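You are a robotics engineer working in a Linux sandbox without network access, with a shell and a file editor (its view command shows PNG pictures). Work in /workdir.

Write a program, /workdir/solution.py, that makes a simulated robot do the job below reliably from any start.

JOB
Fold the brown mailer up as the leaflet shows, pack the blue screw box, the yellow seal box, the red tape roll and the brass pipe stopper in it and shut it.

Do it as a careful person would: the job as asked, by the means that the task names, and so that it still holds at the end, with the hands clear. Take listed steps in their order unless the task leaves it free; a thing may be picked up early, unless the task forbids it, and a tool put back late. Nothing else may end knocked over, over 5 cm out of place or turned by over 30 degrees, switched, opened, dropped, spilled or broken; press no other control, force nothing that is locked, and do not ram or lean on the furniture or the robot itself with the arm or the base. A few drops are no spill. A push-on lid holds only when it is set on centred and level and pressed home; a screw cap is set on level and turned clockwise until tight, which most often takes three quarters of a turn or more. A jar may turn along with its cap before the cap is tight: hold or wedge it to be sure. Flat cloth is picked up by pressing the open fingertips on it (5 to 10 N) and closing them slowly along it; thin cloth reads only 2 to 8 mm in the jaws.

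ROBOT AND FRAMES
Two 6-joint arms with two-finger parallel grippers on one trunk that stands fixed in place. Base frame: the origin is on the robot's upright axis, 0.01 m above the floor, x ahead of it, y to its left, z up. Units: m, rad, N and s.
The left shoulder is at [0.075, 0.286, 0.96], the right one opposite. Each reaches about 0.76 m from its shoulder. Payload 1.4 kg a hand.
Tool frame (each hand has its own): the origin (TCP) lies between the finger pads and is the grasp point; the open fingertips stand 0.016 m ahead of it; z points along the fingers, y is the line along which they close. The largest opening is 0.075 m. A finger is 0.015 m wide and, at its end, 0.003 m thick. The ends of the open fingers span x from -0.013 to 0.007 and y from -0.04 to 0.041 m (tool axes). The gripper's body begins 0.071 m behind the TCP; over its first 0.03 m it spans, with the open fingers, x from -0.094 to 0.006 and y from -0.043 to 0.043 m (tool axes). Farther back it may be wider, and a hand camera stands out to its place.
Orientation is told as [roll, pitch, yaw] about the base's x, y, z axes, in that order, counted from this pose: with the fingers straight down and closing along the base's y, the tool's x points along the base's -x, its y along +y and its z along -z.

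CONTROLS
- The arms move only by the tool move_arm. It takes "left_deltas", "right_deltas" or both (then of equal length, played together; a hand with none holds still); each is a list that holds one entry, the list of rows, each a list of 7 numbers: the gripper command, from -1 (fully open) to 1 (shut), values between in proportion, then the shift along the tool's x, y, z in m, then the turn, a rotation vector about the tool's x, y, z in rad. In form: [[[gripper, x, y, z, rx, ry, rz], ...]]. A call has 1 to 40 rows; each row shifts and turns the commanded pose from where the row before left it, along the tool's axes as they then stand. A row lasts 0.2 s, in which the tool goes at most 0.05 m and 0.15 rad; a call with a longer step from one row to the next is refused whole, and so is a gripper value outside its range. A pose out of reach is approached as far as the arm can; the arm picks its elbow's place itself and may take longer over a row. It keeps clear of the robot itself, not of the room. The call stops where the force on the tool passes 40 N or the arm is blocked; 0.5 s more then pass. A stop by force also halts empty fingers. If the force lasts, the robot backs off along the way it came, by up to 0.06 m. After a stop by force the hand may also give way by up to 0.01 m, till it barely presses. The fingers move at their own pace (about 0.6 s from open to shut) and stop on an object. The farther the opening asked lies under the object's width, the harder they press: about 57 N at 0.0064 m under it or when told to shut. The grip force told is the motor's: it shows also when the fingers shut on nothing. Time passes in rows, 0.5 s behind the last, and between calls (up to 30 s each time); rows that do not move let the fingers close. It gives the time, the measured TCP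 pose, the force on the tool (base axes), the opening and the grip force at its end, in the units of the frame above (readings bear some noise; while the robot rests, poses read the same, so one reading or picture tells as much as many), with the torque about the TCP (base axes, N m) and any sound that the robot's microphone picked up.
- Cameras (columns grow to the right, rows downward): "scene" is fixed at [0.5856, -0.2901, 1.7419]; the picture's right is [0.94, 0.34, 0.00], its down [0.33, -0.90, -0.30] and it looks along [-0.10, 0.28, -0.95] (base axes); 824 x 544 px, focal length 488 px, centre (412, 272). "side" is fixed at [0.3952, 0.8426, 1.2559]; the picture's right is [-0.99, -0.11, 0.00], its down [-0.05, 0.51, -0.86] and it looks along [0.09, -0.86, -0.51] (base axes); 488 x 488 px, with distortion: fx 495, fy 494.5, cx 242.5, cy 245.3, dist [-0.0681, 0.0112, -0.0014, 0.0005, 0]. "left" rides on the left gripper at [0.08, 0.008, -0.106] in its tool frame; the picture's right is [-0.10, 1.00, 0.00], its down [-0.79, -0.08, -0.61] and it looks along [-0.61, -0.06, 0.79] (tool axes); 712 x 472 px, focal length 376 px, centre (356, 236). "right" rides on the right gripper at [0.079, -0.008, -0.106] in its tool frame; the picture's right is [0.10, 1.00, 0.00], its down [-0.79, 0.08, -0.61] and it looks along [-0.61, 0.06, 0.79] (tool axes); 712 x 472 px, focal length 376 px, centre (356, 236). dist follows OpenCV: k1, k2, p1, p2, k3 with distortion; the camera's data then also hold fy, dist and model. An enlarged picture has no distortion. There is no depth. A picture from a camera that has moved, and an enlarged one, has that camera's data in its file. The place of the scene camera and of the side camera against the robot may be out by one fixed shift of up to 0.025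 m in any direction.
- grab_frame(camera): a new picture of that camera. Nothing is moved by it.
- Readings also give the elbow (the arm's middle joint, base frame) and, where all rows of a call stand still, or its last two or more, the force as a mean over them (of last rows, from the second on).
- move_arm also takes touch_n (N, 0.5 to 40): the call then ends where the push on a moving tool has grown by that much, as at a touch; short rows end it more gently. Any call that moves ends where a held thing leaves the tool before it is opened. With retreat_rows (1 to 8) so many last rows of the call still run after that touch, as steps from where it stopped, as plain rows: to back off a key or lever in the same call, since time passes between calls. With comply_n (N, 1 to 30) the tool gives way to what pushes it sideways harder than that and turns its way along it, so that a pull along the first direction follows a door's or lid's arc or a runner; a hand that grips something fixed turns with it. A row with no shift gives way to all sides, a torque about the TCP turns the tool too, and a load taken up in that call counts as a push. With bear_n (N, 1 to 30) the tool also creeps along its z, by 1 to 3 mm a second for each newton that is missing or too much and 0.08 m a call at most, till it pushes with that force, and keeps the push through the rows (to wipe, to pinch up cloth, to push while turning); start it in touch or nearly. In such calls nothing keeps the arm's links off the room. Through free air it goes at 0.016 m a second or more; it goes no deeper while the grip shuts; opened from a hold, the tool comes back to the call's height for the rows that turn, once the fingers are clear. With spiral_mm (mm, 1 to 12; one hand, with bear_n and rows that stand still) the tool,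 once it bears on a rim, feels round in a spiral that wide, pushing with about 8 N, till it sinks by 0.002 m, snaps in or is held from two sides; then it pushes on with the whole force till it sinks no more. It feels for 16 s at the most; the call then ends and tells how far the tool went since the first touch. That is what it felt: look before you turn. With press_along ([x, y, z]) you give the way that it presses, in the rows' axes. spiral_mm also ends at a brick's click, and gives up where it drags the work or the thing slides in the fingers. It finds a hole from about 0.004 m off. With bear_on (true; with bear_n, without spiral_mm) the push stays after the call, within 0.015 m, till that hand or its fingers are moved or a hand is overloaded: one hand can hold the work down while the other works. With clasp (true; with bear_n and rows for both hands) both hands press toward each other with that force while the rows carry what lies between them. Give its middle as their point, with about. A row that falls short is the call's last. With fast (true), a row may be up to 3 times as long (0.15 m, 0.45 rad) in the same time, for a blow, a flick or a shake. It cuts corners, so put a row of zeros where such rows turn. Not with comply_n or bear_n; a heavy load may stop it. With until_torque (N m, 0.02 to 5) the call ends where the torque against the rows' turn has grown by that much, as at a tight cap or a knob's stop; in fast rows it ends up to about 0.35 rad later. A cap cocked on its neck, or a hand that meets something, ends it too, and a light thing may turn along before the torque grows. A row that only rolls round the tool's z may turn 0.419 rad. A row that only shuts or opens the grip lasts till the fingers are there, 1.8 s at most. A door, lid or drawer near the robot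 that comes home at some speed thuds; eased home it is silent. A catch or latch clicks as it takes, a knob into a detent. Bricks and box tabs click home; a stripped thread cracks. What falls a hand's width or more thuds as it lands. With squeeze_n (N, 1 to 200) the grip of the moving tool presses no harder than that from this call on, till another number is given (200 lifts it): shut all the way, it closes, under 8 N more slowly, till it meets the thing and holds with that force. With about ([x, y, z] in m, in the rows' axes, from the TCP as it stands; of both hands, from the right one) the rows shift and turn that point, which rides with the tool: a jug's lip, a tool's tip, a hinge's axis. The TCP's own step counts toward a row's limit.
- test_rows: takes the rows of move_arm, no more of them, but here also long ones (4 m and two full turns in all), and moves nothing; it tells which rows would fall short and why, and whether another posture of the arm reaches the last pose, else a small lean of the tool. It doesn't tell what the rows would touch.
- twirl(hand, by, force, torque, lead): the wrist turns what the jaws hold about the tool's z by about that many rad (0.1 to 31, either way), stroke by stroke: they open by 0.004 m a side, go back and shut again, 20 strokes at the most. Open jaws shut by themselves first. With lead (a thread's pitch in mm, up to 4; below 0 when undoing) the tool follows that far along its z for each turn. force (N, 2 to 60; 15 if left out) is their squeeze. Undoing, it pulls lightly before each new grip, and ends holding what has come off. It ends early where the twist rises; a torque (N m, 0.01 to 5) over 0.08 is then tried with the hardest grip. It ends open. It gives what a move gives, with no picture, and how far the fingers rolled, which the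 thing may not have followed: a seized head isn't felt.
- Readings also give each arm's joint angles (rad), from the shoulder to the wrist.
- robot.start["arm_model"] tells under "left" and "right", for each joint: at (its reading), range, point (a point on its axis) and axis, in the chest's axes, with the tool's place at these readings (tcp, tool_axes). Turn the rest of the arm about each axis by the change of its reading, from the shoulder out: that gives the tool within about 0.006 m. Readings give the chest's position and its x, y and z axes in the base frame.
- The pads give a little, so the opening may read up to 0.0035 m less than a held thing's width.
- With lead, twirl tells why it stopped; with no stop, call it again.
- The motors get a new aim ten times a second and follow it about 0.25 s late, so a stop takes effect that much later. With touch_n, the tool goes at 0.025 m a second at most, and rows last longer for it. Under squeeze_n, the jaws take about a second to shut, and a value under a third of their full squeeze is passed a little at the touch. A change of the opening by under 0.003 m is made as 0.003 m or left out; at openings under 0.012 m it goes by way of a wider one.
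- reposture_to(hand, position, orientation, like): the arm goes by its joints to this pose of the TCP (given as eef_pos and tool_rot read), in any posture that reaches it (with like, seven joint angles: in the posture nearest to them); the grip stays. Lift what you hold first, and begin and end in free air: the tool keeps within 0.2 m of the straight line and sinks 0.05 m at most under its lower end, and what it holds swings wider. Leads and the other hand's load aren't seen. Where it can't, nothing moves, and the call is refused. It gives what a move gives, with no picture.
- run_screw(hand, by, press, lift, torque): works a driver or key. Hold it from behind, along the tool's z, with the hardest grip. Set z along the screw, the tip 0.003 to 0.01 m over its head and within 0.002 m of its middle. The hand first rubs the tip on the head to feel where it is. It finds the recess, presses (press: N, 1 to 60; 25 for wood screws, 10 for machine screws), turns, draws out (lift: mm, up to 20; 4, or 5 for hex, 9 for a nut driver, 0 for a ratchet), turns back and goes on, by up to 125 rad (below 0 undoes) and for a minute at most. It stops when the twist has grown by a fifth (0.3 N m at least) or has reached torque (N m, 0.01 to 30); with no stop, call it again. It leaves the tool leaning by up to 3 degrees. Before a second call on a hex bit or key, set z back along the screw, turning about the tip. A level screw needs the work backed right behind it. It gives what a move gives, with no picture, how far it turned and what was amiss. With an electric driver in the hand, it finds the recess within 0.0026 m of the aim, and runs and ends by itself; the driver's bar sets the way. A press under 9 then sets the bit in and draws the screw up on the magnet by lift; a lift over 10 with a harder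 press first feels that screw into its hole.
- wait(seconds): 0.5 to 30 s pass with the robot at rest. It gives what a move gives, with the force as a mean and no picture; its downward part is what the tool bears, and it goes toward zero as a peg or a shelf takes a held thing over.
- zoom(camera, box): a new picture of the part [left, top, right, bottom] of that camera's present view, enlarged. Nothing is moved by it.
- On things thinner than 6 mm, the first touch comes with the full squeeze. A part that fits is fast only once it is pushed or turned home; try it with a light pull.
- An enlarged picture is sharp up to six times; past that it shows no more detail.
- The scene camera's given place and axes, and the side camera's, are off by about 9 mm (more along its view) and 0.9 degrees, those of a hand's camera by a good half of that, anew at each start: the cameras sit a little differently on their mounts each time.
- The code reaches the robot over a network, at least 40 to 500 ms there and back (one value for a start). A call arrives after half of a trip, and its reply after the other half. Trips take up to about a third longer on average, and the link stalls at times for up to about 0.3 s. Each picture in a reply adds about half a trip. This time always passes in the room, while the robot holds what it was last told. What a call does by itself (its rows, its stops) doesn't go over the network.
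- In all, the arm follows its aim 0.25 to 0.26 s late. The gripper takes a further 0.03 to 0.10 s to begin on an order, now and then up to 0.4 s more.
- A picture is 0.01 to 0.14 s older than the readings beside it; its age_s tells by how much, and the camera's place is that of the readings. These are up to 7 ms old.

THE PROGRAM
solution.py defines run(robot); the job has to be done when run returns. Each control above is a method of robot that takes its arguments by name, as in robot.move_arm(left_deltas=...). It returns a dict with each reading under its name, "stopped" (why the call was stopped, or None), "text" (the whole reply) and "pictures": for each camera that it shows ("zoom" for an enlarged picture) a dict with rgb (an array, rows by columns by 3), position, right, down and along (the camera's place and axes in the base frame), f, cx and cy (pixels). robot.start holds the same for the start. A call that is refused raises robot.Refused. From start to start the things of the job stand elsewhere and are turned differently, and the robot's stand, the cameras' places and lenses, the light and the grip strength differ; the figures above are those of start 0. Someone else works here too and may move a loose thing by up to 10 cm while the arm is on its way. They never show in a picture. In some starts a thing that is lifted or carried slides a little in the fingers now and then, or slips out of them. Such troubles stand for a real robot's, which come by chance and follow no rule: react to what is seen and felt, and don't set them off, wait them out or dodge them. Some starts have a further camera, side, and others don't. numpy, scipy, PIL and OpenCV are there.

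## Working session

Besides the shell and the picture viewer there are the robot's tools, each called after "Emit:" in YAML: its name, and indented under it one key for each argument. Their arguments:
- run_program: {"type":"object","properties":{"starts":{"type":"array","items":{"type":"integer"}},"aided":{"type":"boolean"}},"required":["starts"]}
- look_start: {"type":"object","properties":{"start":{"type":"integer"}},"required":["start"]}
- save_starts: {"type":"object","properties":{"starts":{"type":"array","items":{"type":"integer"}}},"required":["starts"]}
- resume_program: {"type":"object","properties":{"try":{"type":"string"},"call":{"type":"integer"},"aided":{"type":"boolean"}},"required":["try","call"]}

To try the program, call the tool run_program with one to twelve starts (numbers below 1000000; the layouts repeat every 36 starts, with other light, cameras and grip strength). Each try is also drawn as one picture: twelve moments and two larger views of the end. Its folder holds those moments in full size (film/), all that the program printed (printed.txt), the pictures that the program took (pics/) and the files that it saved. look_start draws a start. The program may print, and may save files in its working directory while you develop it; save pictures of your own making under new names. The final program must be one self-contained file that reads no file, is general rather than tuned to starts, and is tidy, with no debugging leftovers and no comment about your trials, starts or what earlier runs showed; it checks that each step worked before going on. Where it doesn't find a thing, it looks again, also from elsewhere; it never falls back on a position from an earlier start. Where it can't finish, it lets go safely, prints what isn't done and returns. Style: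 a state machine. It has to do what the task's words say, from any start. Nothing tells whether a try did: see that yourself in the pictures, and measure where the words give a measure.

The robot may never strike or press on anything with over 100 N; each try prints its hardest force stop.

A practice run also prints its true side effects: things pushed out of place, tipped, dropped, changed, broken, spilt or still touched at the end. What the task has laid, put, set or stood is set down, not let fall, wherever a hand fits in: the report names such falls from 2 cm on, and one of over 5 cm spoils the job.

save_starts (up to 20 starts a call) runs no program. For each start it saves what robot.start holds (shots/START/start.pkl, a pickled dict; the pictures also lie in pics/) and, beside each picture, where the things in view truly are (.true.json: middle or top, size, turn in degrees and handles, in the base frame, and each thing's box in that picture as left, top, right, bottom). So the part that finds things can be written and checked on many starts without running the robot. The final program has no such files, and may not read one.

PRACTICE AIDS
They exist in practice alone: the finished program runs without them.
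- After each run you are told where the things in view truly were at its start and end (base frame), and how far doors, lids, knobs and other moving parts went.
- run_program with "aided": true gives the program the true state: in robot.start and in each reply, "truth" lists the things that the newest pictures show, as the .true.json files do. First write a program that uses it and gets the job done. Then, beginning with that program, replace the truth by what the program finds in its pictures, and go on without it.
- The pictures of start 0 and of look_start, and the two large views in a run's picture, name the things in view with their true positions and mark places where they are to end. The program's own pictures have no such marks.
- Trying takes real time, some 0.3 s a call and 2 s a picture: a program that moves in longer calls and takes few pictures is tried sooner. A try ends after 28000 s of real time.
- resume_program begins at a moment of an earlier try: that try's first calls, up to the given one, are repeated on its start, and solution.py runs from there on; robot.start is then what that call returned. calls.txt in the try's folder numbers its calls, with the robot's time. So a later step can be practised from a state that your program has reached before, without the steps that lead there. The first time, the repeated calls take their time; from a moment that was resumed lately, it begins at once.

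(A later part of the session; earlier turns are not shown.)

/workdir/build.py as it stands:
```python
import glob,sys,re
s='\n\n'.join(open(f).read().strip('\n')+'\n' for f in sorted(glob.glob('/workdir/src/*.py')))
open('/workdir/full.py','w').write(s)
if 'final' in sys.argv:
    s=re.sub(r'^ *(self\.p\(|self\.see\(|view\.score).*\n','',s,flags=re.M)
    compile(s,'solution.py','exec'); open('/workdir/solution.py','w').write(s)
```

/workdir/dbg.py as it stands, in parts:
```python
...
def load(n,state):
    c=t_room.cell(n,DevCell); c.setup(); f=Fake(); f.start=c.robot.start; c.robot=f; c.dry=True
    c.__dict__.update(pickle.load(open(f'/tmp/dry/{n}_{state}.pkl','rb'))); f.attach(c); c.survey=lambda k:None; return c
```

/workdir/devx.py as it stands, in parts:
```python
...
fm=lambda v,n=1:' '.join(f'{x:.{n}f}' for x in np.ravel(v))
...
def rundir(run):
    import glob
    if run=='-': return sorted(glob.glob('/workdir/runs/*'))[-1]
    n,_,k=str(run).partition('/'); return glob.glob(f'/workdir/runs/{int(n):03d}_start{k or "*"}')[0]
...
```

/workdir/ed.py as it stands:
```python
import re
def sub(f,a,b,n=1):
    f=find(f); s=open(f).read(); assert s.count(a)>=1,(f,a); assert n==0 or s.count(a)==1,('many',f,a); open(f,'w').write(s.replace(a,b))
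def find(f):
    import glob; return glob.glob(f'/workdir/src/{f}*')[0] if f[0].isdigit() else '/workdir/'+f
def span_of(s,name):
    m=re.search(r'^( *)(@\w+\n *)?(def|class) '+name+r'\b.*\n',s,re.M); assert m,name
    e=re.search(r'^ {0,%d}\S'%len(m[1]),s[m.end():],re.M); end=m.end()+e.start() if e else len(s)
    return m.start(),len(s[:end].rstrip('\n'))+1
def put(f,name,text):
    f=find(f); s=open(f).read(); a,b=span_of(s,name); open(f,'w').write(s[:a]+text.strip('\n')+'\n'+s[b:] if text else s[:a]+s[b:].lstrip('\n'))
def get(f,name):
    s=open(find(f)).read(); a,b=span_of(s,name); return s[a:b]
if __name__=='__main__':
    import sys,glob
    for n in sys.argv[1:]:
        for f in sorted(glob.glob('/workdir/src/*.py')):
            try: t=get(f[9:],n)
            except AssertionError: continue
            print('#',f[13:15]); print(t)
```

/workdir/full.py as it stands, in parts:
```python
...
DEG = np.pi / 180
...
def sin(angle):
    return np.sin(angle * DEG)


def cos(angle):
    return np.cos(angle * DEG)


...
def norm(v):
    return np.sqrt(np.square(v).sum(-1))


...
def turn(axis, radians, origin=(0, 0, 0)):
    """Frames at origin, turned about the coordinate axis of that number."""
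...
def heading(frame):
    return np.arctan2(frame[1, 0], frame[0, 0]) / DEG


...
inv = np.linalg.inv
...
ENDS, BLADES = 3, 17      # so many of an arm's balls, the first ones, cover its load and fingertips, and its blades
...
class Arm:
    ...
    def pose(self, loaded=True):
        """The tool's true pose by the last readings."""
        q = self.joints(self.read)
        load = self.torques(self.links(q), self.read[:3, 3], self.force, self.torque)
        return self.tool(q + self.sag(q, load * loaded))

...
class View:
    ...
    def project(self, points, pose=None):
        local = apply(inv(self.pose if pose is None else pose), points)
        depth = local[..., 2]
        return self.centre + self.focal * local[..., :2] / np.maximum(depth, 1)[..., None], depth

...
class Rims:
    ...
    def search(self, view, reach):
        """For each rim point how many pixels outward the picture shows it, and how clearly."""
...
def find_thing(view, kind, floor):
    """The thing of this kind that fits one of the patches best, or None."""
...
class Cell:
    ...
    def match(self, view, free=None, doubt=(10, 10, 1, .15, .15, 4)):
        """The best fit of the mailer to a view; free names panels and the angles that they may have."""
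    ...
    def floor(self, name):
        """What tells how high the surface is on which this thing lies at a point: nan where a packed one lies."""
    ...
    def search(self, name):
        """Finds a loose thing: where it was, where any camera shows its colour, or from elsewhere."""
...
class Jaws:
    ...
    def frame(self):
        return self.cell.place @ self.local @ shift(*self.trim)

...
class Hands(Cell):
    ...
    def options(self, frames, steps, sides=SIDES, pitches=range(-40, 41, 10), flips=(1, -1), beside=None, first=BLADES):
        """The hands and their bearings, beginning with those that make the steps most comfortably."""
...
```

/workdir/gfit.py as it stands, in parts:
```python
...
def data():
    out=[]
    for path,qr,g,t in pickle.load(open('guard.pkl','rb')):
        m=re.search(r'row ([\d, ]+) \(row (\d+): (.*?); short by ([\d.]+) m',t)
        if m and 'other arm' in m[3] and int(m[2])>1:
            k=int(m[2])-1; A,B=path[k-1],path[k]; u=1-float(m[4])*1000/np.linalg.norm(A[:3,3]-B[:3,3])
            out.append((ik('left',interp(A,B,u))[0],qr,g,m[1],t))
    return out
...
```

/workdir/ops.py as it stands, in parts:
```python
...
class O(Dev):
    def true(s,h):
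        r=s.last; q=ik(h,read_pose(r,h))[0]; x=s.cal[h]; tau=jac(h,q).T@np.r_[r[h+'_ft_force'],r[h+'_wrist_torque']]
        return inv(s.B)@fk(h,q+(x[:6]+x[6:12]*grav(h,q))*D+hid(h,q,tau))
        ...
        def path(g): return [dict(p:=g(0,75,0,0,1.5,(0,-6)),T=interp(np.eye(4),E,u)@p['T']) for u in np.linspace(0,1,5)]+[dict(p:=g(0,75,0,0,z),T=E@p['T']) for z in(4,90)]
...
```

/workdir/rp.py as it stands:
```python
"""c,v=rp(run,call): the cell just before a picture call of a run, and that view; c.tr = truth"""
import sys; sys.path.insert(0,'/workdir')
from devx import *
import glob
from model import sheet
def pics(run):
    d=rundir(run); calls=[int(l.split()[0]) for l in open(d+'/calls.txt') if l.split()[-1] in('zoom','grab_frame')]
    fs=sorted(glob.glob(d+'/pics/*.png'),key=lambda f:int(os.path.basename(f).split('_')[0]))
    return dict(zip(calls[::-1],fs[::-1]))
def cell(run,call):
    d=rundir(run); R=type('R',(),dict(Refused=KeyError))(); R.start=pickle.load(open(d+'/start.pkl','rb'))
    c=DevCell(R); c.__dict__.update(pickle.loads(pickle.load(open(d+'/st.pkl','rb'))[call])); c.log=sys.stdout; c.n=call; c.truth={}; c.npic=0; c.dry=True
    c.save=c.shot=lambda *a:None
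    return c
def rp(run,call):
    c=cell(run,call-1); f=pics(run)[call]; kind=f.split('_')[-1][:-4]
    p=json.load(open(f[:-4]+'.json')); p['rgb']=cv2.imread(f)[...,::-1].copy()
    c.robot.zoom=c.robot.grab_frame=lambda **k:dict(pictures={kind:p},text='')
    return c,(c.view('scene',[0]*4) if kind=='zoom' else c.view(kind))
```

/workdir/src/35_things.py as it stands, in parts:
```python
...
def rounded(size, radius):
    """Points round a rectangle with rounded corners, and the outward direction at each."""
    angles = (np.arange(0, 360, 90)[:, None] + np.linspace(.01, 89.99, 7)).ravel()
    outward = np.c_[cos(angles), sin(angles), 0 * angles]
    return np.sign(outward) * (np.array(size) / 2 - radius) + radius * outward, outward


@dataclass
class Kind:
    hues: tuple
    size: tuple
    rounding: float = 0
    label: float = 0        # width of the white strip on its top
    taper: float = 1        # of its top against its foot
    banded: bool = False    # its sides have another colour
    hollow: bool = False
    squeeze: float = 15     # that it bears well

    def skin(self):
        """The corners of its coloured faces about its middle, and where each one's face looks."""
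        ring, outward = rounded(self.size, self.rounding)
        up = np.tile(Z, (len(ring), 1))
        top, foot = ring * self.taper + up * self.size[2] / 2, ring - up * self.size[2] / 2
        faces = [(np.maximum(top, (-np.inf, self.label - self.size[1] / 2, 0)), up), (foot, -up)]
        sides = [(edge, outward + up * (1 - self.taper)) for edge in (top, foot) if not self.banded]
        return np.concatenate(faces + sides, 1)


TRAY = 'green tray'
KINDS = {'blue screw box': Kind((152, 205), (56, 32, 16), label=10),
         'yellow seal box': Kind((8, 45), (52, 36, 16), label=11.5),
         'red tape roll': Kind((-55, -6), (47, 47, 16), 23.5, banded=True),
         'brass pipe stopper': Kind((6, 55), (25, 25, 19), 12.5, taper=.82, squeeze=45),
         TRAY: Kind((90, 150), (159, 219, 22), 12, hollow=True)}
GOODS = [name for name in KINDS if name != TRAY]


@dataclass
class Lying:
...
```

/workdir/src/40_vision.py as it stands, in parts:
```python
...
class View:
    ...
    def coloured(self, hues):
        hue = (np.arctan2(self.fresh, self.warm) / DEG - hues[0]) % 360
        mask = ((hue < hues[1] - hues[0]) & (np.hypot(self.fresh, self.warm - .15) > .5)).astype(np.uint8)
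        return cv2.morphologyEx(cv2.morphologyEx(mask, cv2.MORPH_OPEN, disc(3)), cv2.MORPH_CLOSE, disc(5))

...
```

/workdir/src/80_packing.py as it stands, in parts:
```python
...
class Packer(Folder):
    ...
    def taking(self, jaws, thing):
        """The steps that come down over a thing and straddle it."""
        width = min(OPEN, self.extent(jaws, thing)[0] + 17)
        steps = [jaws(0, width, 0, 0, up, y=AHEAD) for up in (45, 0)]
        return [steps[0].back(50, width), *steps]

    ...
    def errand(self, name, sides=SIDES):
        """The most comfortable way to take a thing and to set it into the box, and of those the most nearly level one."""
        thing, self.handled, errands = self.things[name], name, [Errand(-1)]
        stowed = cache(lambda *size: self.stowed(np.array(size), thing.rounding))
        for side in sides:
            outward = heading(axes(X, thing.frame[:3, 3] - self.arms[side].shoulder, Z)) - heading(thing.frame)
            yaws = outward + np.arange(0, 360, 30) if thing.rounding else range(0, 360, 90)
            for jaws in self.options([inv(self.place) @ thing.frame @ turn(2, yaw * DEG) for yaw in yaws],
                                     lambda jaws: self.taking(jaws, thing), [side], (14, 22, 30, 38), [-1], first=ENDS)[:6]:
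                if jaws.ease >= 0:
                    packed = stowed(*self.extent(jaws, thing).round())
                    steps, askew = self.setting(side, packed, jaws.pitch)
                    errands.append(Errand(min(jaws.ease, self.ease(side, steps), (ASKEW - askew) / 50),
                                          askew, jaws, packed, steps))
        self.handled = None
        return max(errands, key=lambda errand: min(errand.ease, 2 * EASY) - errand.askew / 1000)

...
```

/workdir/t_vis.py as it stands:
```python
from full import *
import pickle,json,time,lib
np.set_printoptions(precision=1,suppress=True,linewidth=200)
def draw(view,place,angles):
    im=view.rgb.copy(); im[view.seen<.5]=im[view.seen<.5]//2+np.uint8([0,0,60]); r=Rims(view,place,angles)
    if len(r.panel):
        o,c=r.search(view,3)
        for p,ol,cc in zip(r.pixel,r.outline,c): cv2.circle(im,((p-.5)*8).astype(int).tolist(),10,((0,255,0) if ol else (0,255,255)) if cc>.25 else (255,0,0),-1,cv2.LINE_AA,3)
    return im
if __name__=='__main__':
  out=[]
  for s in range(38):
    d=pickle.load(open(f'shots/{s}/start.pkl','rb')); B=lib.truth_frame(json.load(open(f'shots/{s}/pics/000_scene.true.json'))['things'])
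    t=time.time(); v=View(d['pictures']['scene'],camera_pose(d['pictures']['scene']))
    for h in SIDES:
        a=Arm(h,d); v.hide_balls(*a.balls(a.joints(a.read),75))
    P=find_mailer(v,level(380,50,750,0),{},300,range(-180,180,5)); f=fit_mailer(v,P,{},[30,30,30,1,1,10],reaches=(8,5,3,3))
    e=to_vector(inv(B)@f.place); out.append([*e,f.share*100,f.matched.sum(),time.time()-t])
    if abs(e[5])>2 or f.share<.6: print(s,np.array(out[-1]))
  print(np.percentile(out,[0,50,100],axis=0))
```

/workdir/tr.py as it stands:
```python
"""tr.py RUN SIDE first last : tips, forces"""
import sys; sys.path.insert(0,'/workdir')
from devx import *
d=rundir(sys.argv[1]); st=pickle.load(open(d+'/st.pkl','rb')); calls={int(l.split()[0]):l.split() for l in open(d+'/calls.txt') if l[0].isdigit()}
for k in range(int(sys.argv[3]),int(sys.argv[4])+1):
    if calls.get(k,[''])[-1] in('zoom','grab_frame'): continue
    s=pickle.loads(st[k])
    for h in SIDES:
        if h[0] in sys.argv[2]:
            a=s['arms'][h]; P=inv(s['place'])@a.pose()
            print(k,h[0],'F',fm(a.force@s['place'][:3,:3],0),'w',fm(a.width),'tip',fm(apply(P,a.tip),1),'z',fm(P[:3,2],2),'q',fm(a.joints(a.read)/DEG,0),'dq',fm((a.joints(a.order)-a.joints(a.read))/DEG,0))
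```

View /workdir/pics/m.png

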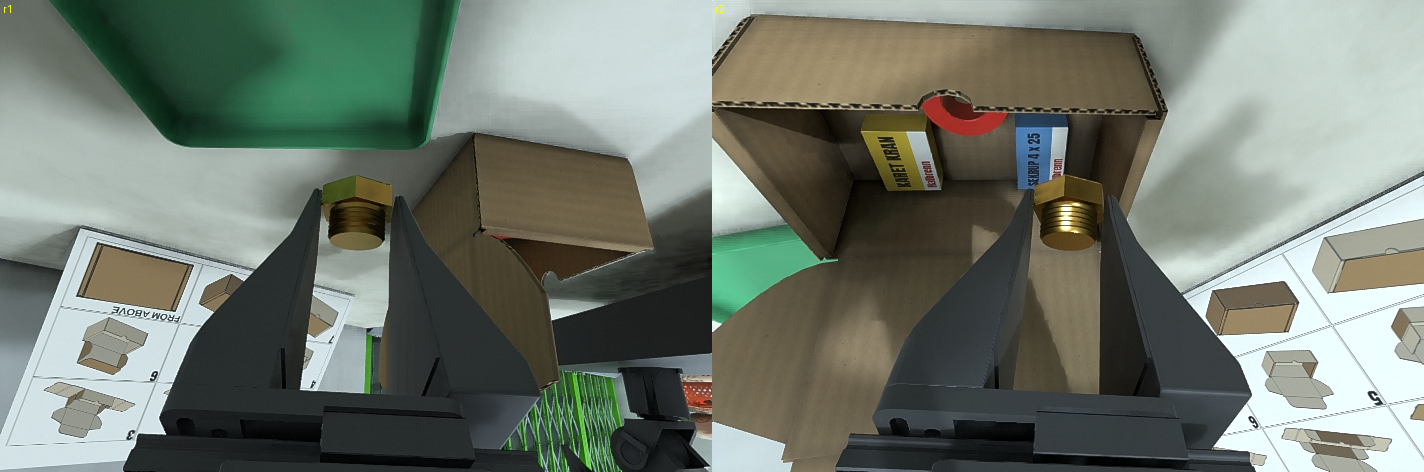

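```bash
cd /workdir && python3 ed.py find_patches find_thing; cat /tmp/t3.py; python3 - <<'E'
import json,glob
for n in range(0,36,3):
    t={x['name']:x for f in glob.glob(f'/workdir/shots/{n}/pics/*.true.json') for x in (lambda j: j if isinstance(j,list) else j.get('things',j))(json.load(open(f)))}
    print(n,[t[k]['yaw'] if k in t else None for k in('order tray','brass pipe stopper','blue screw box')],end='; ')
E
```

```text
# 40
def find_patches(view, kind, floor):
    """Rim and foot of each patch that has about a kind's colour and size; floor tells the height under a point."""
    contours = cv2.findContours(view.coloured(kind.hues), cv2.RETR_EXTERNAL, cv2.CHAIN_APPROX_NONE)[0]
    patches, parted = [], combinations(sorted(contours, key=cv2.contourArea)[-5:], 2)       # as by a label
    for contour in [*contours, *(np.r_[a, b] for a, b in parted if cdist(a[:, 0], b[:, 0]).min() < len(b) / 6)]:
        corners = cv2.convexHull(contour)[:, 0]
        rim = evenly(corners + .5)
        height = floor(view.on_plane(rim.mean(0), floor(0 * Z) + kind.size[2] / 2))
        middle = view.on_plane(rim.mean(0), height + kind.size[2] / 2)
        share = cv2.contourArea(corners) * (view.project(middle)[1] / view.focal[0]) ** 2 / np.prod(kind.size[:2])
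        if .15 < share < 2.5 and norm(middle[:2]) < 1100:
            patches.append((abs(np.log(share)), rim, np.r_[middle[:2], height]))
    return [patch[1:] for patch in sorted(patches, key=lambda patch: patch[0])[:4]]

# 40
def find_thing(view, kind, floor):
    """The thing of this kind that fits one of the patches best, or None."""
    patches = find_patches(view, kind, floor)
    for stances, need in (([np.eye(4)], .62), ([turn(0, np.pi), turn(0, np.pi / 2), turn(1, np.pi / 2)], .8)):
        _, score, lying = max((fit_thing(view, kind, stance, level(*foot, yaw) @ shift(y=kind.size[1] / 12), rim)
                               for (rim, foot), stance, yaw in product(patches, stances, range(0, 360, 45))),
                              key=lambda fit: fit[0], default=(0, 0, None))
        view.score = score
        if score > need:
            return lying
    return None

import sys; sys.path.insert(0,'/workdir')
from rp import *
import re
for run in sys.argv[1:]:
    d=rundir(run); L=open(d+'/log.txt').read().split('\n'); P=pics(run); out=run
    for i,l in enumerate(L):
        if l.startswith('grip'):
            w=l.split(); name=' '.join(w[1:4])
            m=[re.match(r'V(\d+) c(\d+)',x) for x in L[:i] if x.startswith('V')][-1]; T=pickle.load(open(d+f'/r{m[1]}.pkl','rb'))['truth']; out+=' | '+w[1][:3]
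            for k in [k for k in sorted(P) if k>int(m[2])][:2]:
                c,v=rp(run,k); t=T['brown mailer']; G=c.place@inv(level(*np.array(t['centre'])*1000,t['yaw'])); l=find_thing(v,KINDS[name],c.floor(name))
                out+=f' {v.score:.2f}/'+('-' if l is None else f'{norm((apply(G,np.array(T[name]["centre"])*1000)-l.frame[:3,3])[:2]):.0f}')
    print(out)
0 [None, -69.0, -65.0]; 3 [None, 142.0, 146.0]; 6 [None, 6.0, 10.0]; 9 [None, 144.0, 148.0]; 12 [None, 74.0, 78.0]; 15 [None, -34.0, -30.0]; 18 [None, 152.0, 156.0]; 21 [None, -173.0, -169.0]; 24 [None, 139.0, 143.0]; 27 [None, -110.0, -106.0]; 30 [None, -118.0, -114.0]; 33 [None, 118.0, 122.0]; 
```

```bash
cd /workdir && python3 ed.py fit_thing evenly coloured; cat rp.py | head -40; cat > /tmp/t4.py <<'E'
import sys; sys.path.insert(0,'/workdir')
from rp import *
import re
ims=[]; data=[]
for run in '93/48 93/53 94/39 94/41 94/64 95/40 95/52 95/66 96/72 96/74 96/78 96/81 96/83'.split():
    d=rundir(run); L=open(d+'/log.txt').read().split('\n'); P=pics(run); out=run
    for i,l in enumerate(L):
        if l.startswith('grip brass'):
            name='brass pipe stopper'
            m=[re.match(r'V(\d+) c(\d+)',x) for x in L[:i] if x.startswith('V')][-1]; T=pickle.load(open(d+f'/r{m[1]}.pkl','rb'))['truth']
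            for k in [k for k in sorted(P) if k>int(m[2])][:2]:
                c,v=rp(run,k); l=find_thing(v,KINDS[name],c.floor(name))
                if l is None: continue
                data.append((run,k,T.get(name,{}).get('yaw')))
                uv,z=v.project(l.frame[:3,3]+8*Z); r=25*v.focal[0]/z
                ims.append(cv2.resize(cv2.getRectSubPix(v.rgb,(int(2*r),int(2*r)),tuple(map(float,uv))),(180,180),interpolation=cv2.INTER_CUBIC))
pickle.dump(data,open('/tmp/brass.pkl','wb'))
while len(ims)%8: ims.append(ims[0]*0)
cv2.imwrite('/workdir/pics/m.png',np.vstack([np.hstack(ims[i:i+8]) for i in range(0,len(ims),8)])[...,::-1])
E
python3 /tmp/t4.py
```

```text
# 40
def fit_thing(view, kind, stance, start, rim):
    """Moves a thing that rests in this stance from start onto the rim of a patch.

    Gives how likely it lies so, how well its outline fits, and the thing.
    """
    size = abs(stance[:3, :3]) @ kind.size
    points, normals = (apply(stance, part) for part in kind.skin())
    points[:, 2] += size[2] / 2
    scale = view.project(start[:3, 3])[1] / view.focal[0]

    def shown(frame):
        facing = dot(normals, unit(apply(inv(frame), view.pose[:3, 3]) - points))
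        return view.project(apply(frame, points[facing >= min(.12, np.quantile(facing, .8))]))[0]

    def gaps(v):
        return (outside(fence(shown(start @ level(*v[:2], 0, v[2]))), rim) + .5) * scale
    v, slack = np.zeros(3), 1 + scale + size.max() / 80
    for soft in (size.max() / 5, 2 * slack):      # what hides a part of the thing only draws the patch's rim inward
        v = least_squares(lambda v: np.maximum(gap := gaps(v), soft * np.tanh(gap / soft)), v, max_nfev=10).x
    frame = start @ level(*v[:2], 0, v[2])
    areas = [cv2.contourArea(cv2.convexHull(np.float32(pixels))) for pixels in (rim, shown(frame))]
    score = np.exp(-(gaps(v) / slack) ** 2 / 2).mean() * min(areas) / max(areas)
    lying = Lying(frame, size, kind.rounding * round(abs(stance[2, 2])), kind.hollow)
    top = evenly(view.project(replace(lying, size=size - 5).outline() + size[2] * Z)[0])
    own, ground, shows = (np.stack([view.sample(view.warm, pixels), view.sample(view.fresh, pixels)], -1)
                          for pixels in (*(rim + k * (rim - rim.mean(0)) for k in (-.15, .2)), top))
    bare = norm(shows - np.median(ground, 0)) < .3 * norm(np.median(own, 0) - np.median(ground, 0))
    return score - bare.mean() / 2, score, lying

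# 40
def evenly(corners):
    """Points evenly spread round a polygon."""
    ring = np.r_[corners, corners[:1]]
    lengths = np.r_[0, np.cumsum(norm(np.diff(ring, axis=0)))]
    return np.stack([np.interp(np.linspace(0, lengths[-1], 60), lengths, part) for part in ring.T], -1)

# 40
    def coloured(self, hues):
        hue = (np.arctan2(self.fresh, self.warm) / DEG - hues[0]) % 360
        mask = ((hue < hues[1] - hues[0]) & (np.hypot(self.fresh, self.warm - .15) > .5)).astype(np.uint8)
        return cv2.morphologyEx(cv2.morphologyEx(mask, cv2.MORPH_OPEN, disc(3)), cv2.MORPH_CLOSE, disc(5))

"""c,v=rp(run,call): the cell just before a picture call of a run, and that view; c.tr = truth"""
import sys; sys.path.insert(0,'/workdir')
from devx import *
import glob
from model import sheet
def pics(run):
    d=rundir(run); calls=[int(l.split()[0]) for l in open(d+'/calls.txt') if l.split()[-1] in('zoom','grab_frame')]
    fs=sorted(glob.glob(d+'/pics/*.png'),key=lambda f:int(os.path.basename(f).split('_')[0]))
    return dict(zip(calls[::-1],fs[::-1]))
def cell(run,call):
    d=rundir(run); R=type('R',(),dict(Refused=KeyError))(); R.start=pickle.load(open(d+'/start.pkl','rb'))
    c=DevCell(R); c.__dict__.update(pickle.loads(pickle.load(open(d+'/st.pkl','rb'))[call])); c.log=sys.stdout; c.n=call; c.truth={}; c.npic=0; c.dry=True
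    c.save=c.shot=lambda *a:None
    return c
def rp(run,call):
    c=cell(run,call-1); f=pics(run)[call]; kind=f.split('_')[-1][:-4]
    p=json.load(open(f[:-4]+'.json')); p['rgb']=cv2.imread(f)[...,::-1].copy()
    c.robot.zoom=c.robot.grab_frame=lambda **k:dict(pictures={kind:p},text='')
    return c,(c.view('scene',[0]*4) if kind=='zoom' else c.view(kind))
```

View /workdir/pics/m.png

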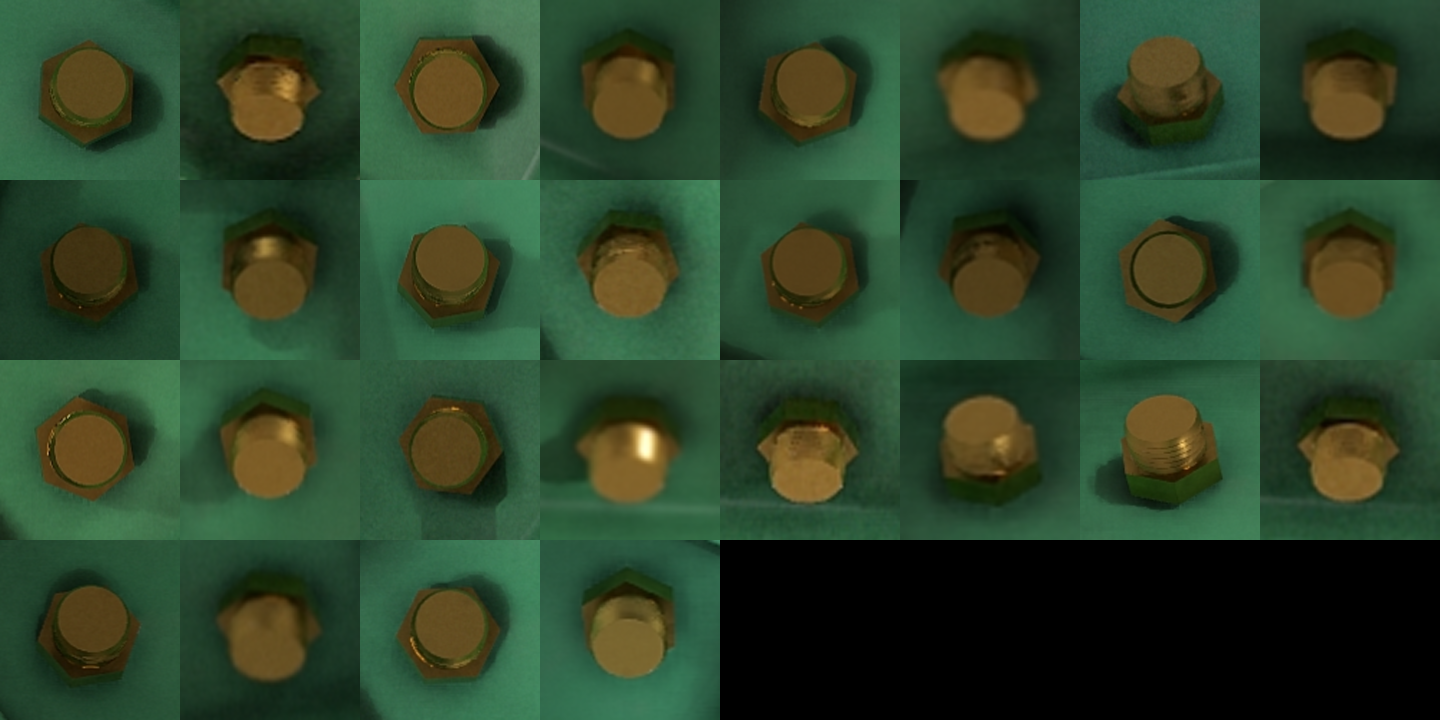

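```bash
cd /workdir && python3 - <<'E'
from ed import *
s=open('src/35_things.py').read()
a=s.index('@dataclass\nclass Kind'); b=s.index('GOODS =')
s=s[:a]+'''@dataclass
class Kind:
    hues: tuple
    size: tuple
    rounding: float = 0
    period: int = 90        # the turn after which the fingers fit on it again
    squeeze: float = 15     # that it bears well
    label: float = 0        # width of the white strip on its top
    head: float = 0         # height of a six-sided head under a thinner shank
    banded: bool = False    # its sides have another colour, or mirror one
    hollow: bool = False

    def skin(self):
        """The corners of its coloured faces about its middle, and where each one's face looks."""
        ring, outward = rounded(self.size, self.rounding)
        up = np.tile(Z, (len(ring), 1))
        flats = np.max([outward @ (cos(angle), sin(angle), 0) for angle in range(0, 360, 60)], 0)
        top, foot = (.8 * ring, ring / flats[:, None]) if self.head else (ring, ring)
        top, foot = top + up * self.size[2] / 2, foot - up * self.size[2] / 2
        faces = [(np.maximum(top, (-np.inf, self.label - self.size[1] / 2, 0)), up), (foot, -up)]
        faces += [(foot + up * self.head, up)] * bool(self.head) + [(top, outward), (foot, outward)] * (not self.banded)
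        return np.concatenate(faces, 1)


TRAY = 'green tray'
KINDS = {'blue screw box': Kind((152, 205), (56, 32, 16), label=10),
         'yellow seal box': Kind((8, 45), (52, 36, 16), label=11.5),
         'red tape roll': Kind((-55, -6), (47, 47, 16), 23.5, period=20, banded=True),
         'brass pipe stopper': Kind((6, 55), (25, 25, 20), 12.5, period=60, squeeze=40, head=8, banded=True),
         TRAY: Kind((90, 150), (159, 219, 22), 12, hollow=True)}
'''+s[b:]
open('src/35_things.py','w').write(s)
s=open('src/80_packing.py').read()
a=s.index("        for side in sides:\n            outward"); b=s.index("                if jaws.ease >= 0:\n                    packed = stowed")
s=s[:a]+'''        frames = [inv(self.place) @ thing.frame @ turn(2, yaw * DEG)
                  for yaw in range(0, 360, KINDS[name].period if thing.rounding else 90)]
        for side in sides:
            for jaws in self.options(frames, lambda jaws: self.taking(jaws, thing), [side], (14, 22, 30, 38), [-1],
                                     first=ENDS)[:6]:
'''+s[b:]
open('src/80_packing.py','w').write(s)
E
python3 build.py; cat > /tmp/t5.py <<'E'
import sys; sys.path.insert(0,'/workdir')
from rp import *
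name='brass pipe stopper'
for run,k,yaw in pickle.load(open('/tmp/brass.pkl','rb')):
    c,v=rp(run,k); l=find_thing(v,KINDS[name],c.floor(name))
    print(run,k,'S' if v.pose[2,3]>1300 else 'h',f'{v.score:.2f}',l and fm([(heading(l.frame)-yaw+30)%60-30,*l.frame[:2,3],l.rounding],0),end=' | ')
E
python3 /tmp/t5.py
```

```text
93/48 394 S 0.98 1 589 -108 12 | 93/48 396 h 0.78 1 584 -113 12 | 93/53 397 S 0.98 -2 592 -265 12 | 93/53 399 h 0.94 -1 590 -270 12 | 94/39 387 S 0.99 -1 498 21 12 | 94/39 389 h 0.85 -4 496 17 12 | 94/41 414 S 0.79 2 596 -125 12 | 94/41 416 h 0.75 -3 592 -130 12 | 94/64 486 S 0.98 1 397 50 12 | 94/64 488 h 0.96 3 395 50 12 | 95/40 449 S 0.95 0 473 81 12 | 95/40 451 h 0.92 1 473 82 12 | 95/52 416 S 0.97 -1 419 100 12 | 95/52 418 h 0.93 -1 418 101 12 | 95/66 453 S 0.97 0 435 -78 12 | 95/66 455 h 0.90 -1 434 -82 12 | 96/72 411 S 0.98 -0 501 -237 12 | 96/72 413 h 0.91 -2 499 -242 12 | 96/74 427 S 0.98 -2 616 -199 12 | 96/74 429 h 0.92 1 610 -201 12 | 96/78 469 h 0.85 1 616 -223 12 | 96/78 475 S 0.82 -10 628 -217 12 | 96/78 481 S 0.64 -12 627 -216 12 | 96/78 483 h 0.92 7 617 -224 12 | 96/81 443 S 0.98 -1 534 -46 12 | 96/81 445 h 0.85 3 533 -50 12 | 96/83 407 S 0.96 -1 494 -50 12 | 96/83 409 h 0.89 -2 495 -54 12 | 
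```

```bash
cd /workdir && cat > /tmp/t6.py <<'E'
import sys; sys.path.insert(0,'/workdir')
from rp import *
import re
name='brass pipe stopper'
D=[(r,k) for r,k,_ in pickle.load(open('/tmp/brass.pkl','rb'))]
for run in sorted({r for r,_ in D}):
    d=rundir(run); L=open(d+'/log.txt').read(); n=int(re.search(r'== (\d+) bring_tray',L)[1]); m=int(re.search(r'== (\d+) pack_goods',L)[1]); P=pics(run)
    st=pickle.load(open(d+'/st.pkl','rb'))
    D+=[(run,[k for k in sorted(P) if n<k<=m and name in pickle.loads(st[k])['things']][0])]
D+=[('96/83',420)]
V=[rp(r,k) for r,k in D]
for c,v in V: c.packed.pop(name,0)
for head,hue in (8,55),(7,55),(9,55),(8,48),(8,42):
    K=replace(KINDS[name],head=head,hues=(6,hue)); S=[]
    for c,v in V:
        l=find_thing(v,K,c.floor(name)); S.append(v.score if l and l.rounding else -v.score)
    print(head,hue,fm(np.mean(S),3),'last',fm(S[-1],2),[(D[i],round(float(S[i]),2)) for i in np.argsort(S)[:5]])
E
python3 /tmp/t6.py
```

```text
8 55 0.877 last -0.63 [(('96/83', 420), -0.63), (('96/78', 412), 0.63), (('96/78', 481), 0.64), (('94/41', 416), 0.75), (('94/41', 359), 0.78)]
7 55 0.888 last -0.62 [(('96/83', 420), -0.62), (('96/78', 412), 0.71), (('96/78', 481), 0.72), (('94/41', 416), 0.81), (('93/48', 396), 0.84)]
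9 55 0.806 last -0.60 [(('96/78', 481), -0.62), (('96/78', 412), -0.6), (('96/83', 420), -0.6), (('94/41', 416), 0.68), (('94/41', 359), 0.71)]
8 48 0.901 last -0.63 [(('96/83', 420), -0.63), (('93/48', 396), 0.83), (('96/78', 481), 0.85), (('96/83', 409), 0.86), (('95/66', 455), 0.87)]
8 42 0.896 last -0.63 [(('96/83', 420), -0.63), (('96/83', 409), 0.83), (('95/66', 455), 0.84), (('96/72', 413), 0.84), (('95/40', 451), 0.87)]
```

```bash
cd /workdir && python3 - <<'E'
from ed import *
sub('35',"Kind((6, 55), (25, 25, 20), 12.5, period=60, squeeze=40, head=8,","Kind((6, 47), (25, 25, 20), 12.5, period=60, squeeze=40, head=7.5,")
E
python3 build.py; sed -n 1,62p src/40_vision.py; cat > /tmp/t7.py <<'E'
import sys; sys.path.insert(0,'/workdir')
from rp import *
out=[]
for r,k in (('96/83',420),('96/83',407),('94/39',[k for k in sorted(pics('94/39')) if k>396][2])):
    c,v=rp(r,k); sat=np.hypot(v.fresh,v.warm-.15)
    out.append(np.hstack([v.rgb[...,::-1],cv2.applyColorMap(np.uint8(np.clip(sat*128,0,255)),cv2.COLORMAP_JET),np.repeat(v.coloured((6,47))[...,None]*255,3,2)]))
cv2.imwrite('pics/m.png',np.vstack([cv2.resize(o,(1400,int(1400*o.shape[0]/o.shape[1]))) for o in out]))
E
python3 /tmp/t7.py
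```

```text
# ---------------------------------------------------------------- pictures

BROWN = .34     # log(red / blue) of the card beyond that of grey things


def camera_pose(picture):
    return axes(np.array(picture['position']) * 1000, picture['right'], picture['along'])


def disc(size):
    return cv2.getStructuringElement(cv2.MORPH_ELLIPSE, (size, size))


class View:
    """A picture with its camera and its colour features; tints counts the colours in that camera's earlier ones."""

    def __init__(self, picture, pose, tints=0):
        self.pose, self.rgb = pose, np.asarray(picture['rgb'])
        self.focal = np.array([picture['f'], picture.get('fy') or picture['f']])
        self.centre = np.array([picture['cx'], picture['cy']])
        self.size = np.array(self.rgb.shape[1::-1])
        if picture.get('dist') is not None:
            lens = np.r_[np.c_[np.diag(self.focal), self.centre - .5], [Z]]
            self.rgb = cv2.undistort(self.rgb, lens, np.array(picture['dist'], float))
        red, green, blue = np.moveaxis(cv2.GaussianBlur(self.rgb.astype(np.float32), (0, 0), .7) + 3, -1, 0)
        self.light = np.log((red + green + blue) / 3)
        warm, fresh = np.log(red / blue), np.log(green / np.sqrt(red * blue))
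        self.fresh = fresh - np.median(fresh[abs(fresh) < .15])
        self.tints = tints + np.histogram(warm[(green > 60) & (red < 250) & (abs(self.fresh) < .1)], 100, (-.2, .8))[0]
        counts = ndimage.gaussian_filter1d(self.tints * 1., 2) + 1
        grey = -.195 + .01 * np.argmax(np.sqrt(counts[:50]) + np.sqrt(counts[34:84]))
        self.warm = warm - np.float32(grey)
        likely = (abs(self.fresh) < .1) & (self.warm < 2 * BROWN)
        self.card = np.clip(self.warm / BROWN, 0, 1) * likely
        self.brown = red - np.float32(np.exp(grey)) * blue
        self.seen = np.ones(red.shape, np.float32)

    def project(self, points, pose=None):
        local = apply(inv(self.pose if pose is None else pose), points)
        depth = local[..., 2]
        return self.centre + self.focal * local[..., :2] / np.maximum(depth, 1)[..., None], depth

    def pixels(self):
        return np.stack(np.meshgrid(*map(np.arange, self.size)), -1) + .5

    def rays(self, pixels):
        flat = (np.asarray(pixels, float) - self.centre) / self.focal
        return np.concatenate([flat, np.ones(flat.shape[:-1] + (1,))], -1) @ self.pose[:3, :3].T

    def on_plane(self, pixels, height):
        rays = self.rays(pixels)
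        return self.pose[:3, 3] + rays * ((height - self.pose[2, 3]) / np.minimum(rays[..., 2:], -1e-3))

    @staticmethod
    def sample(image, pixels):
        pixels = np.clip(pixels - .5, -9, 9999).astype(np.float32)
        return cv2.remap(image, pixels.reshape(len(pixels), -1, 2), None, cv2.INTER_LINEAR).reshape(pixels.shape[:-1])

    def coloured(self, hues):
        hue = (np.arctan2(self.fresh, self.warm) / DEG - hues[0]) % 360
        mask = ((hue < hues[1] - hues[0]) & (np.hypot(self.fresh, self.warm - .15) > .5)).astype(np.uint8)
        return cv2.morphologyEx(cv2.morphologyEx(mask, cv2.MORPH_OPEN, disc(3)), cv2.MORPH_CLOSE, disc(5))
```

View /workdir/pics/m.png

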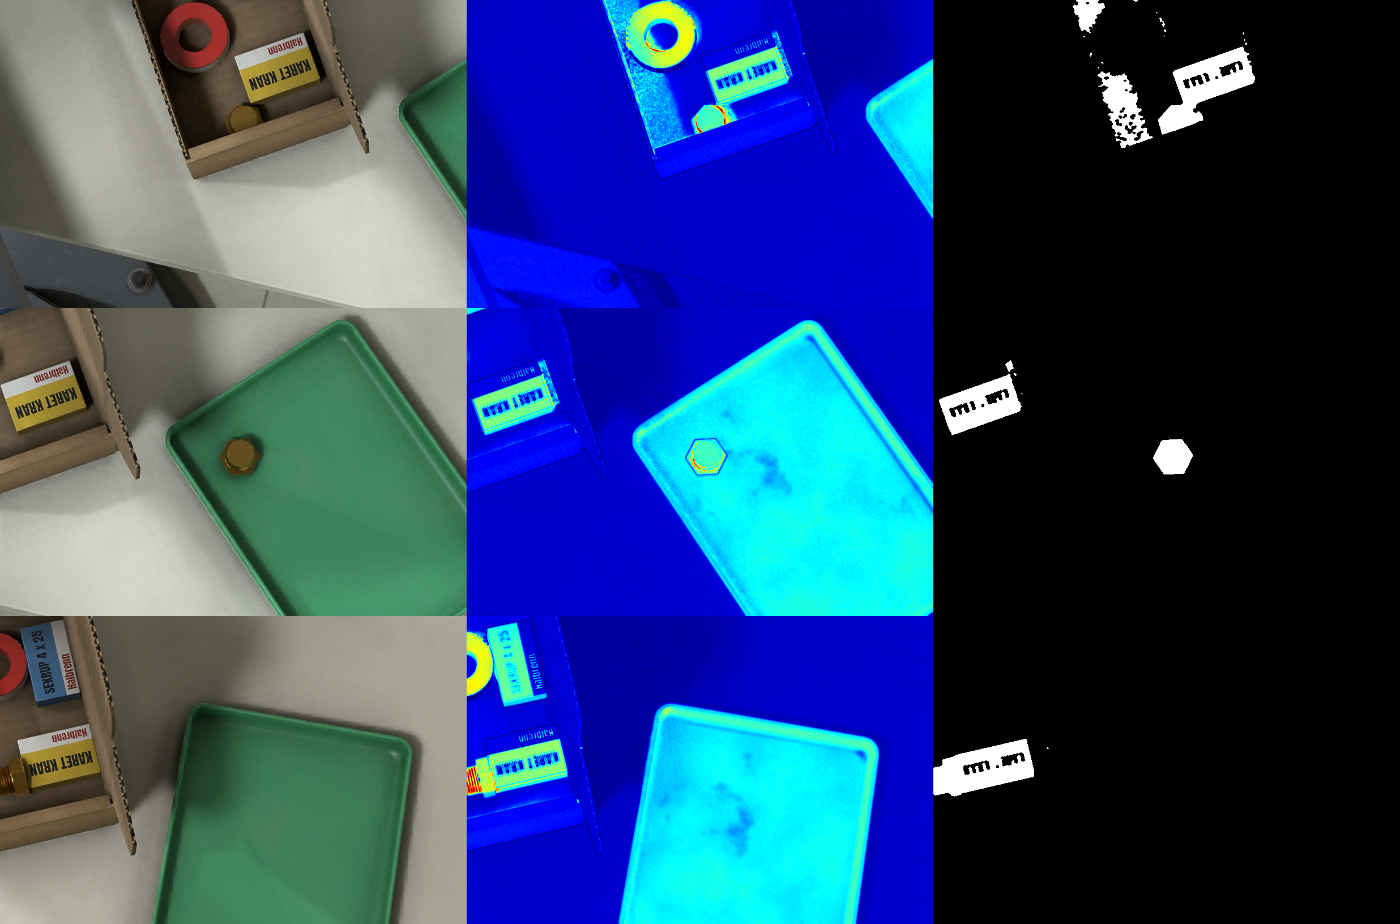

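```bash
cd /workdir; grep -n -B4 -A5 'STOP.*force\|STOP.*N' runs/096_start72/log.txt | grep -v 'left the tool' | cut -c1-200 | head -30; grep -n -B5 -A5 '!!' runs/096_start74/log.txt | cut -c1-200 | head -30; grep -c ok /tmp/plan.txt; grep FAIL /tmp/plan.txt
```

```text
44-V21 c163 0.96/192 d -1 -1 2 0 rbe=28/40.92879736926851 | rbe28 riw24
45-V22 c165 0.98/584 d -4 -1 -2 0 | lbe22 liw23
46-choose left -1 0 30 -56 0 ease 0.34
47-V23 c167 0.92/148 d 0 -1 1 0 | rbe28 riw24
48:  c172 STOP stopped in row 11 (left hand): the force on the tool passed its limit at 40 N (the readings are from after the
49-!! 172 stopped in row 11 (left hand): the force on the tool passed its limit at 40 N (the readings are from after the stop); the commanded pose is now the measured one
50-   at lift_edges stand lift _told move move move send send
51-S24 c173 failed fw11 rbe28 riw23 @2 10 -1 y0 t0
52-  c176 travel err 0.6 -3.1 5.8 1.6 1.2 0.7
53-== 176 lift_edges
92-V50 c275 0.88/338 d 1 -3 0 -1 bw=91/37.57456732332286 | lfe96 liw23 rbe100
93-S51 c282 raised lbe92 lfe97 riw13 row79 rwt-2 @-14 -2 -3 y1 t1
94-  c286 STOP stopped in row 38 (right hand): the held thing left the tool; the commanded pose is now the measured one
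95-  c287 STOP stopped in row 19 (right hand): the held thing left the tool; the commanded pose is now the measured one
96-  c288 STOP stopped in row 16 (left hand): the force on the tool passed its limit at 44 N (the readings are from after the
97:!! 288 stopped in row 16 (left hand): the force on the tool passed its limit at 44 N (the readings are from after the stop); the commanded pose is now the measured one
98-   at lock_right_wall lock_wall roll _told move move move send send send send send send
99-S52 c290 failed lfe93 riw124 rwt52 @-19 -2 -3 y3 t1
100-  c291 STOP stopped in row 5 (right hand): the held thing left the tool; the commanded pose is now the measured one
101-== 297 lock_right_wall
102-V53 c298 0.73/359 d -9 -31 -1 -6 bw=47/7.644783916474132 row=58/6.629084140119862 riw=28/16.256868526166844 | liw23
36
```

```bash
cd /workdir && python3 tr.py 96/72 l 166 172; python3 tr.py 96/74 l 273 276;  python3 tr.py 96/74 lr 284 288; sed -n 102,116p runs/096_start74/log.txt | cut -c1-160
```

```text
166 l F -1 -0 -1 w 74.9 tip 26.4 -87.7 61.8 z -0.00 0.00 -1.00 q 48 36 90 53 89 -1 dq 0 1 -1 -0 -0 -0
168 l F -1 -0 1 w 74.9 tip 28.5 -87.9 7.4 z -0.00 0.05 -1.00 q 49 42 94 43 91 0 dq 0 0 -0 -0 0 0
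169 l F 2 2 10 w 74.9 tip 30.6 -89.4 0.1 z 0.01 0.03 -1.00 q 49 43 95 42 90 0 dq 0 1 -0 -1 -1 0
170 l F 1 3 25 w 74.5 tip 30.7 -88.6 0.1 z 0.00 0.04 -1.00 q 49 43 94 42 90 0 dq 0 1 1 -5 -4 0
171 l F 2 -1 25 w 69.4 tip 32.2 -87.4 0.5 z 0.01 0.03 -1.00 q 48 43 95 41 90 0 dq 0 2 0 -4 -4 0
172 l F 0 -0 0 w 63.2 tip 28.7 -84.0 19.1 z -0.00 -0.52 -0.85 q 34 48 87 53 58 -16 dq 0 0 0 0 0 0
274 l F -1 9 22 w 2.3 tip -88.1 32.0 29.0 z 0.01 0.83 -0.56 q 23 27 147 -40 115 20 dq -0 1 1 15 -4 0
276 l F 0 6 22 w 2.1 tip -89.6 31.5 27.5 z -0.01 0.83 -0.56 q 23 27 147 -40 115 20 dq -0 1 1 15 -4 0
284 l F 0 1 25 w 2.1 tip -89.5 30.2 27.3 z -0.01 0.83 -0.56 q 24 27 147 -40 116 20 dq -0 0 1 15 -4 0
284 r F -1 0 -0 w 75.0 tip 156.4 -20.2 134.9 z -0.16 0.49 -0.86 q 35 16 107 23 95 30 dq 1 -1 1 -0 1 1
285 l F 0 0 24 w 2.1 tip -89.1 30.1 27.4 z -0.01 0.83 -0.56 q 24 27 147 -40 115 20 dq -0 0 1 15 -4 0
285 r F -0 -0 1 w 75.0 tip 215.0 31.9 67.7 z -0.48 0.66 -0.57 q 14 26 130 -31 66 35 dq 0 -0 1 -2 0 1
286 l F -1 0 5 w 2.1 tip -91.0 32.9 29.9 z -0.02 0.84 -0.54 q 24 27 147 -44 117 19 dq 0 0 0 0 0 0
286 r F 1 0 0 w 23.7 tip 81.9 36.3 36.9 z -0.26 0.69 -0.68 q 41 36 113 -19 98 38 dq 0 0 0 0 0 0
287 l F -0 0 2 w 2.1 tip -94.6 28.4 28.7 z -0.02 0.83 -0.56 q 23 26 147 -42 116 20 dq 0 0 0 0 0 0
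287 r F 0 -0 -1 w 18.6 tip 79.6 33.0 32.0 z -0.14 0.69 -0.71 q 44 38 107 -10 107 35 dq 0 0 0 0 0 0
288 l F 1 -1 6 w 2.1 tip -94.6 27.7 29.2 z -0.02 0.83 -0.55 q 23 25 147 -41 117 20 dq 0 0 0 0 0 0
288 r F -1 1 1 w 11.0 tip 82.8 36.0 31.8 z -0.08 0.69 -0.72 q 45 39 104 -6 111 32 dq 0 0 0 0 0 0
V53 c298 0.73/359 d -9 -31 -1 -6 bw=47/7.644783916474132 row=58/6.629084140119862 riw=28/16.256868526166844 | liw23
choose left -1 -47 -90 80 0 ease 0.11 | -1 42 93 30
V54 c302 0.63/223 d -1 -2 -0 1 bw=85/27.729990307909127 | liw23 rbe87
V55 c304 0.78/249 d 0 -1 0 -0 bw=93/34.64638429309883 | bw92 liw23 rbe88
V56 c306 0.77/253 d 0 -1 -0 -0 bw=91/36.17427934909522 | liw23 rbe88
  c308 STOP stopped in row 38 (right hand): the held thing left the tool; the commanded pose is now the measured one
  c309 STOP stopped in row 19 (right hand): the held thing left the tool; the commanded pose is now the measured one
S57 c312 roll lbe88 riw121 rwt59 @-13 -2 -3 y3 t0
S58 c319 press [ -9.6 -65.6  70.7] [ -2.1  -1.2 -24.1] lbe88 riw100 rwt79 @-13 -2 -3 y3 t0
  c320 heard click, click
S59 c325 press [ -9.3 -66.2  70.1] [ -3.3   0.1 -28.3] lbe88 @-13 -2 -3 y3 t0
== 329 lock_left_wall
  c330 travel err 1.3 -3.1 -7.2 -0.8 -3.0 0.8
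  c331 travel err -0.9 1.1 7.6 1.4 -0.2 -0.4
V60 c332 0.87/355 d -7 -2 -0 2 | fw88 liw23
```

```bash
cd /workdir && cat > /tmp/lf.py <<'E'
import sys,glob,re,pickle
sys.path.insert(0,'/workdir')
from devx import *
for d in sorted(glob.glob('/workdir/runs/09[5-6]*')):
    L=open(d+'/log.txt').read(); st=pickle.load(open(d+'/st.pkl','rb'))
    a=int(re.search(r'== (\d+) lift_edges',L)[1]); b=int(re.search(r'== (\d+) stand_flaps',L)[1])
    W=[int(l.split()[0]) for l in open(d+'/calls.txt') if l.split()[-1]=='wait']; out=d[-2:]
    for w in W:
        if a<w<b:
            F=[max((x.force for x in pickle.loads(st[k])['arms'].values()),key=norm) for k in (w-2,w-1)]
            out+=f' | {F[0][2]:.0f}>{F[1][2]:.0f},{norm(F[1][:2]):.0f}'
    print(out)
E
python3 /tmp/lf.py
```

```text
37 | 21>17,7 | 24>30,2 | 17>22,2 | 25>19,5 | 28>30,2
40 | 22>25,3 | 27>28,1 | 22>21,3 | 23>24,2 | 25>25,4
52 | 22>24,2 | 27>30,0 | 23>24,1 | 23>18,7
66 | 21>18,3 | 26>20,10 | 18>20,6 | 24>21,5 | 28>26,5
72 | 20>24,3 | 28>29,1 | 20>22,4 | 22>18,3 | 23>22,2 | 27>26,4
74 | 25>23,1 | 23>24,2 | 27>27,1 | 21>22,3 | 25>17,7 | 27>28,4
78 | 22>22,1 | 23>20,0 | 22>22,0 | 23>26,3 | 28>30,2 | 22>21,4 | 24>21,5 | 26>26,4
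79 | 20>17,7 | 27>28,1 | 21>18,7 | 23>24,2 | 26>26,5
80 | 22>21,3 | 26>29,2 | 22>24,2 | 22>19,6 | 26>24,4
81 | 21>21,4 | 26>29,2 | 16>19,6 | 24>23,3 | 26>26,3
82 | 25>21,5 | 27>28,0 | 24>20,4 | 25>20,5 | 26>25,3
83 | 25>19,7 | 27>28,1 | 21>20,3 | 25>17,6 | 28>24,3
```

```bash
cd /workdir && sleep 420; grep -c ok /tmp/plan.txt; grep -v ': ok' /tmp/plan.txt | cut -c1-250; ./fr 4
```

```text
36
multiprocessing.pool.RemoteTraceback: 
"""
Traceback (most recent call last):
  File "/workdir/plan36.py", line 22, in one
    c.p('==',state.__name__); state=state()
                                    ~~~~~^^
  File "/workdir/full.py", line 2193, in pack_goods
    self.settle(name)
    ~~~~~~~~~~~^^^^^^
  File "/workdir/full.py", line 2068, in settle
    self.pack(name)
    ~~~~~~~~~^^^^^^
  File "/workdir/full.py", line 2038, in pack
    jaws.land(0, over.width, 0, 0, 0, AHEAD)
    ~~~~~~~~~^^^^^^^^^^^^^^^^^^^^^^^^^^^^^^^
TypeError: Fake.attach.<locals>.<lambda>() takes from 5 to 6 positional arguments but 7 were given
"""

The above exception was the direct cause of the following exception:

Traceback (most recent call last):
  File "/workdir/plan36.py", line 35, in <module>
    for r in p.imap(one,eval(sys.argv[1])): print(r,flush=True)
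             ~~~~~~^^^^^^^^^^^^^^^^^^^^^^^
TypeError: Fake.attach.<locals>.<lambda>() takes from 5 to 6 positional arguments but 7 were given
multiprocessing.pool.RemoteTraceback: 
"""
Traceback (most recent call last):
  File "/workdir/plan36.py", line 22, in one
    c.p('==',state.__name__); state=state()
                                    ~~~~~^^
  File "/workdir/full.py", line 2193, in pack_goods
    self.settle(name)
    ~~~~~~~~~~~^^^^^^
  File "/workdir/full.py", line 2068, in settle
    self.pack(name)
    ~~~~~~~~~^^^^^^
  File "/workdir/full.py", line 2038, in pack
    jaws.land(0, over.width, 0, 0, 0, AHEAD)
    ~~~~~~~~~^^^^^^^^^^^^^^^^^^^^^^^^^^^^^^^
TypeError: Fake.attach.<locals>.<lambda>() takes from 5 to 6 positional arguments but 7 were given
"""

The above exception was the direct cause of the following exception:

Traceback (most recent call last):
  File "/workdir/plan36.py", line 35, in <module>
    for r in p.imap(one,eval(sys.argv[1])): print(r,flush=True)
             ~~~~~~^^^^^^^^^^^^^^^^^^^^^^^
TypeError: Fake.attach.<locals>.<lambda>() takes from 5 to 6 positional arguments but 7 were given
```

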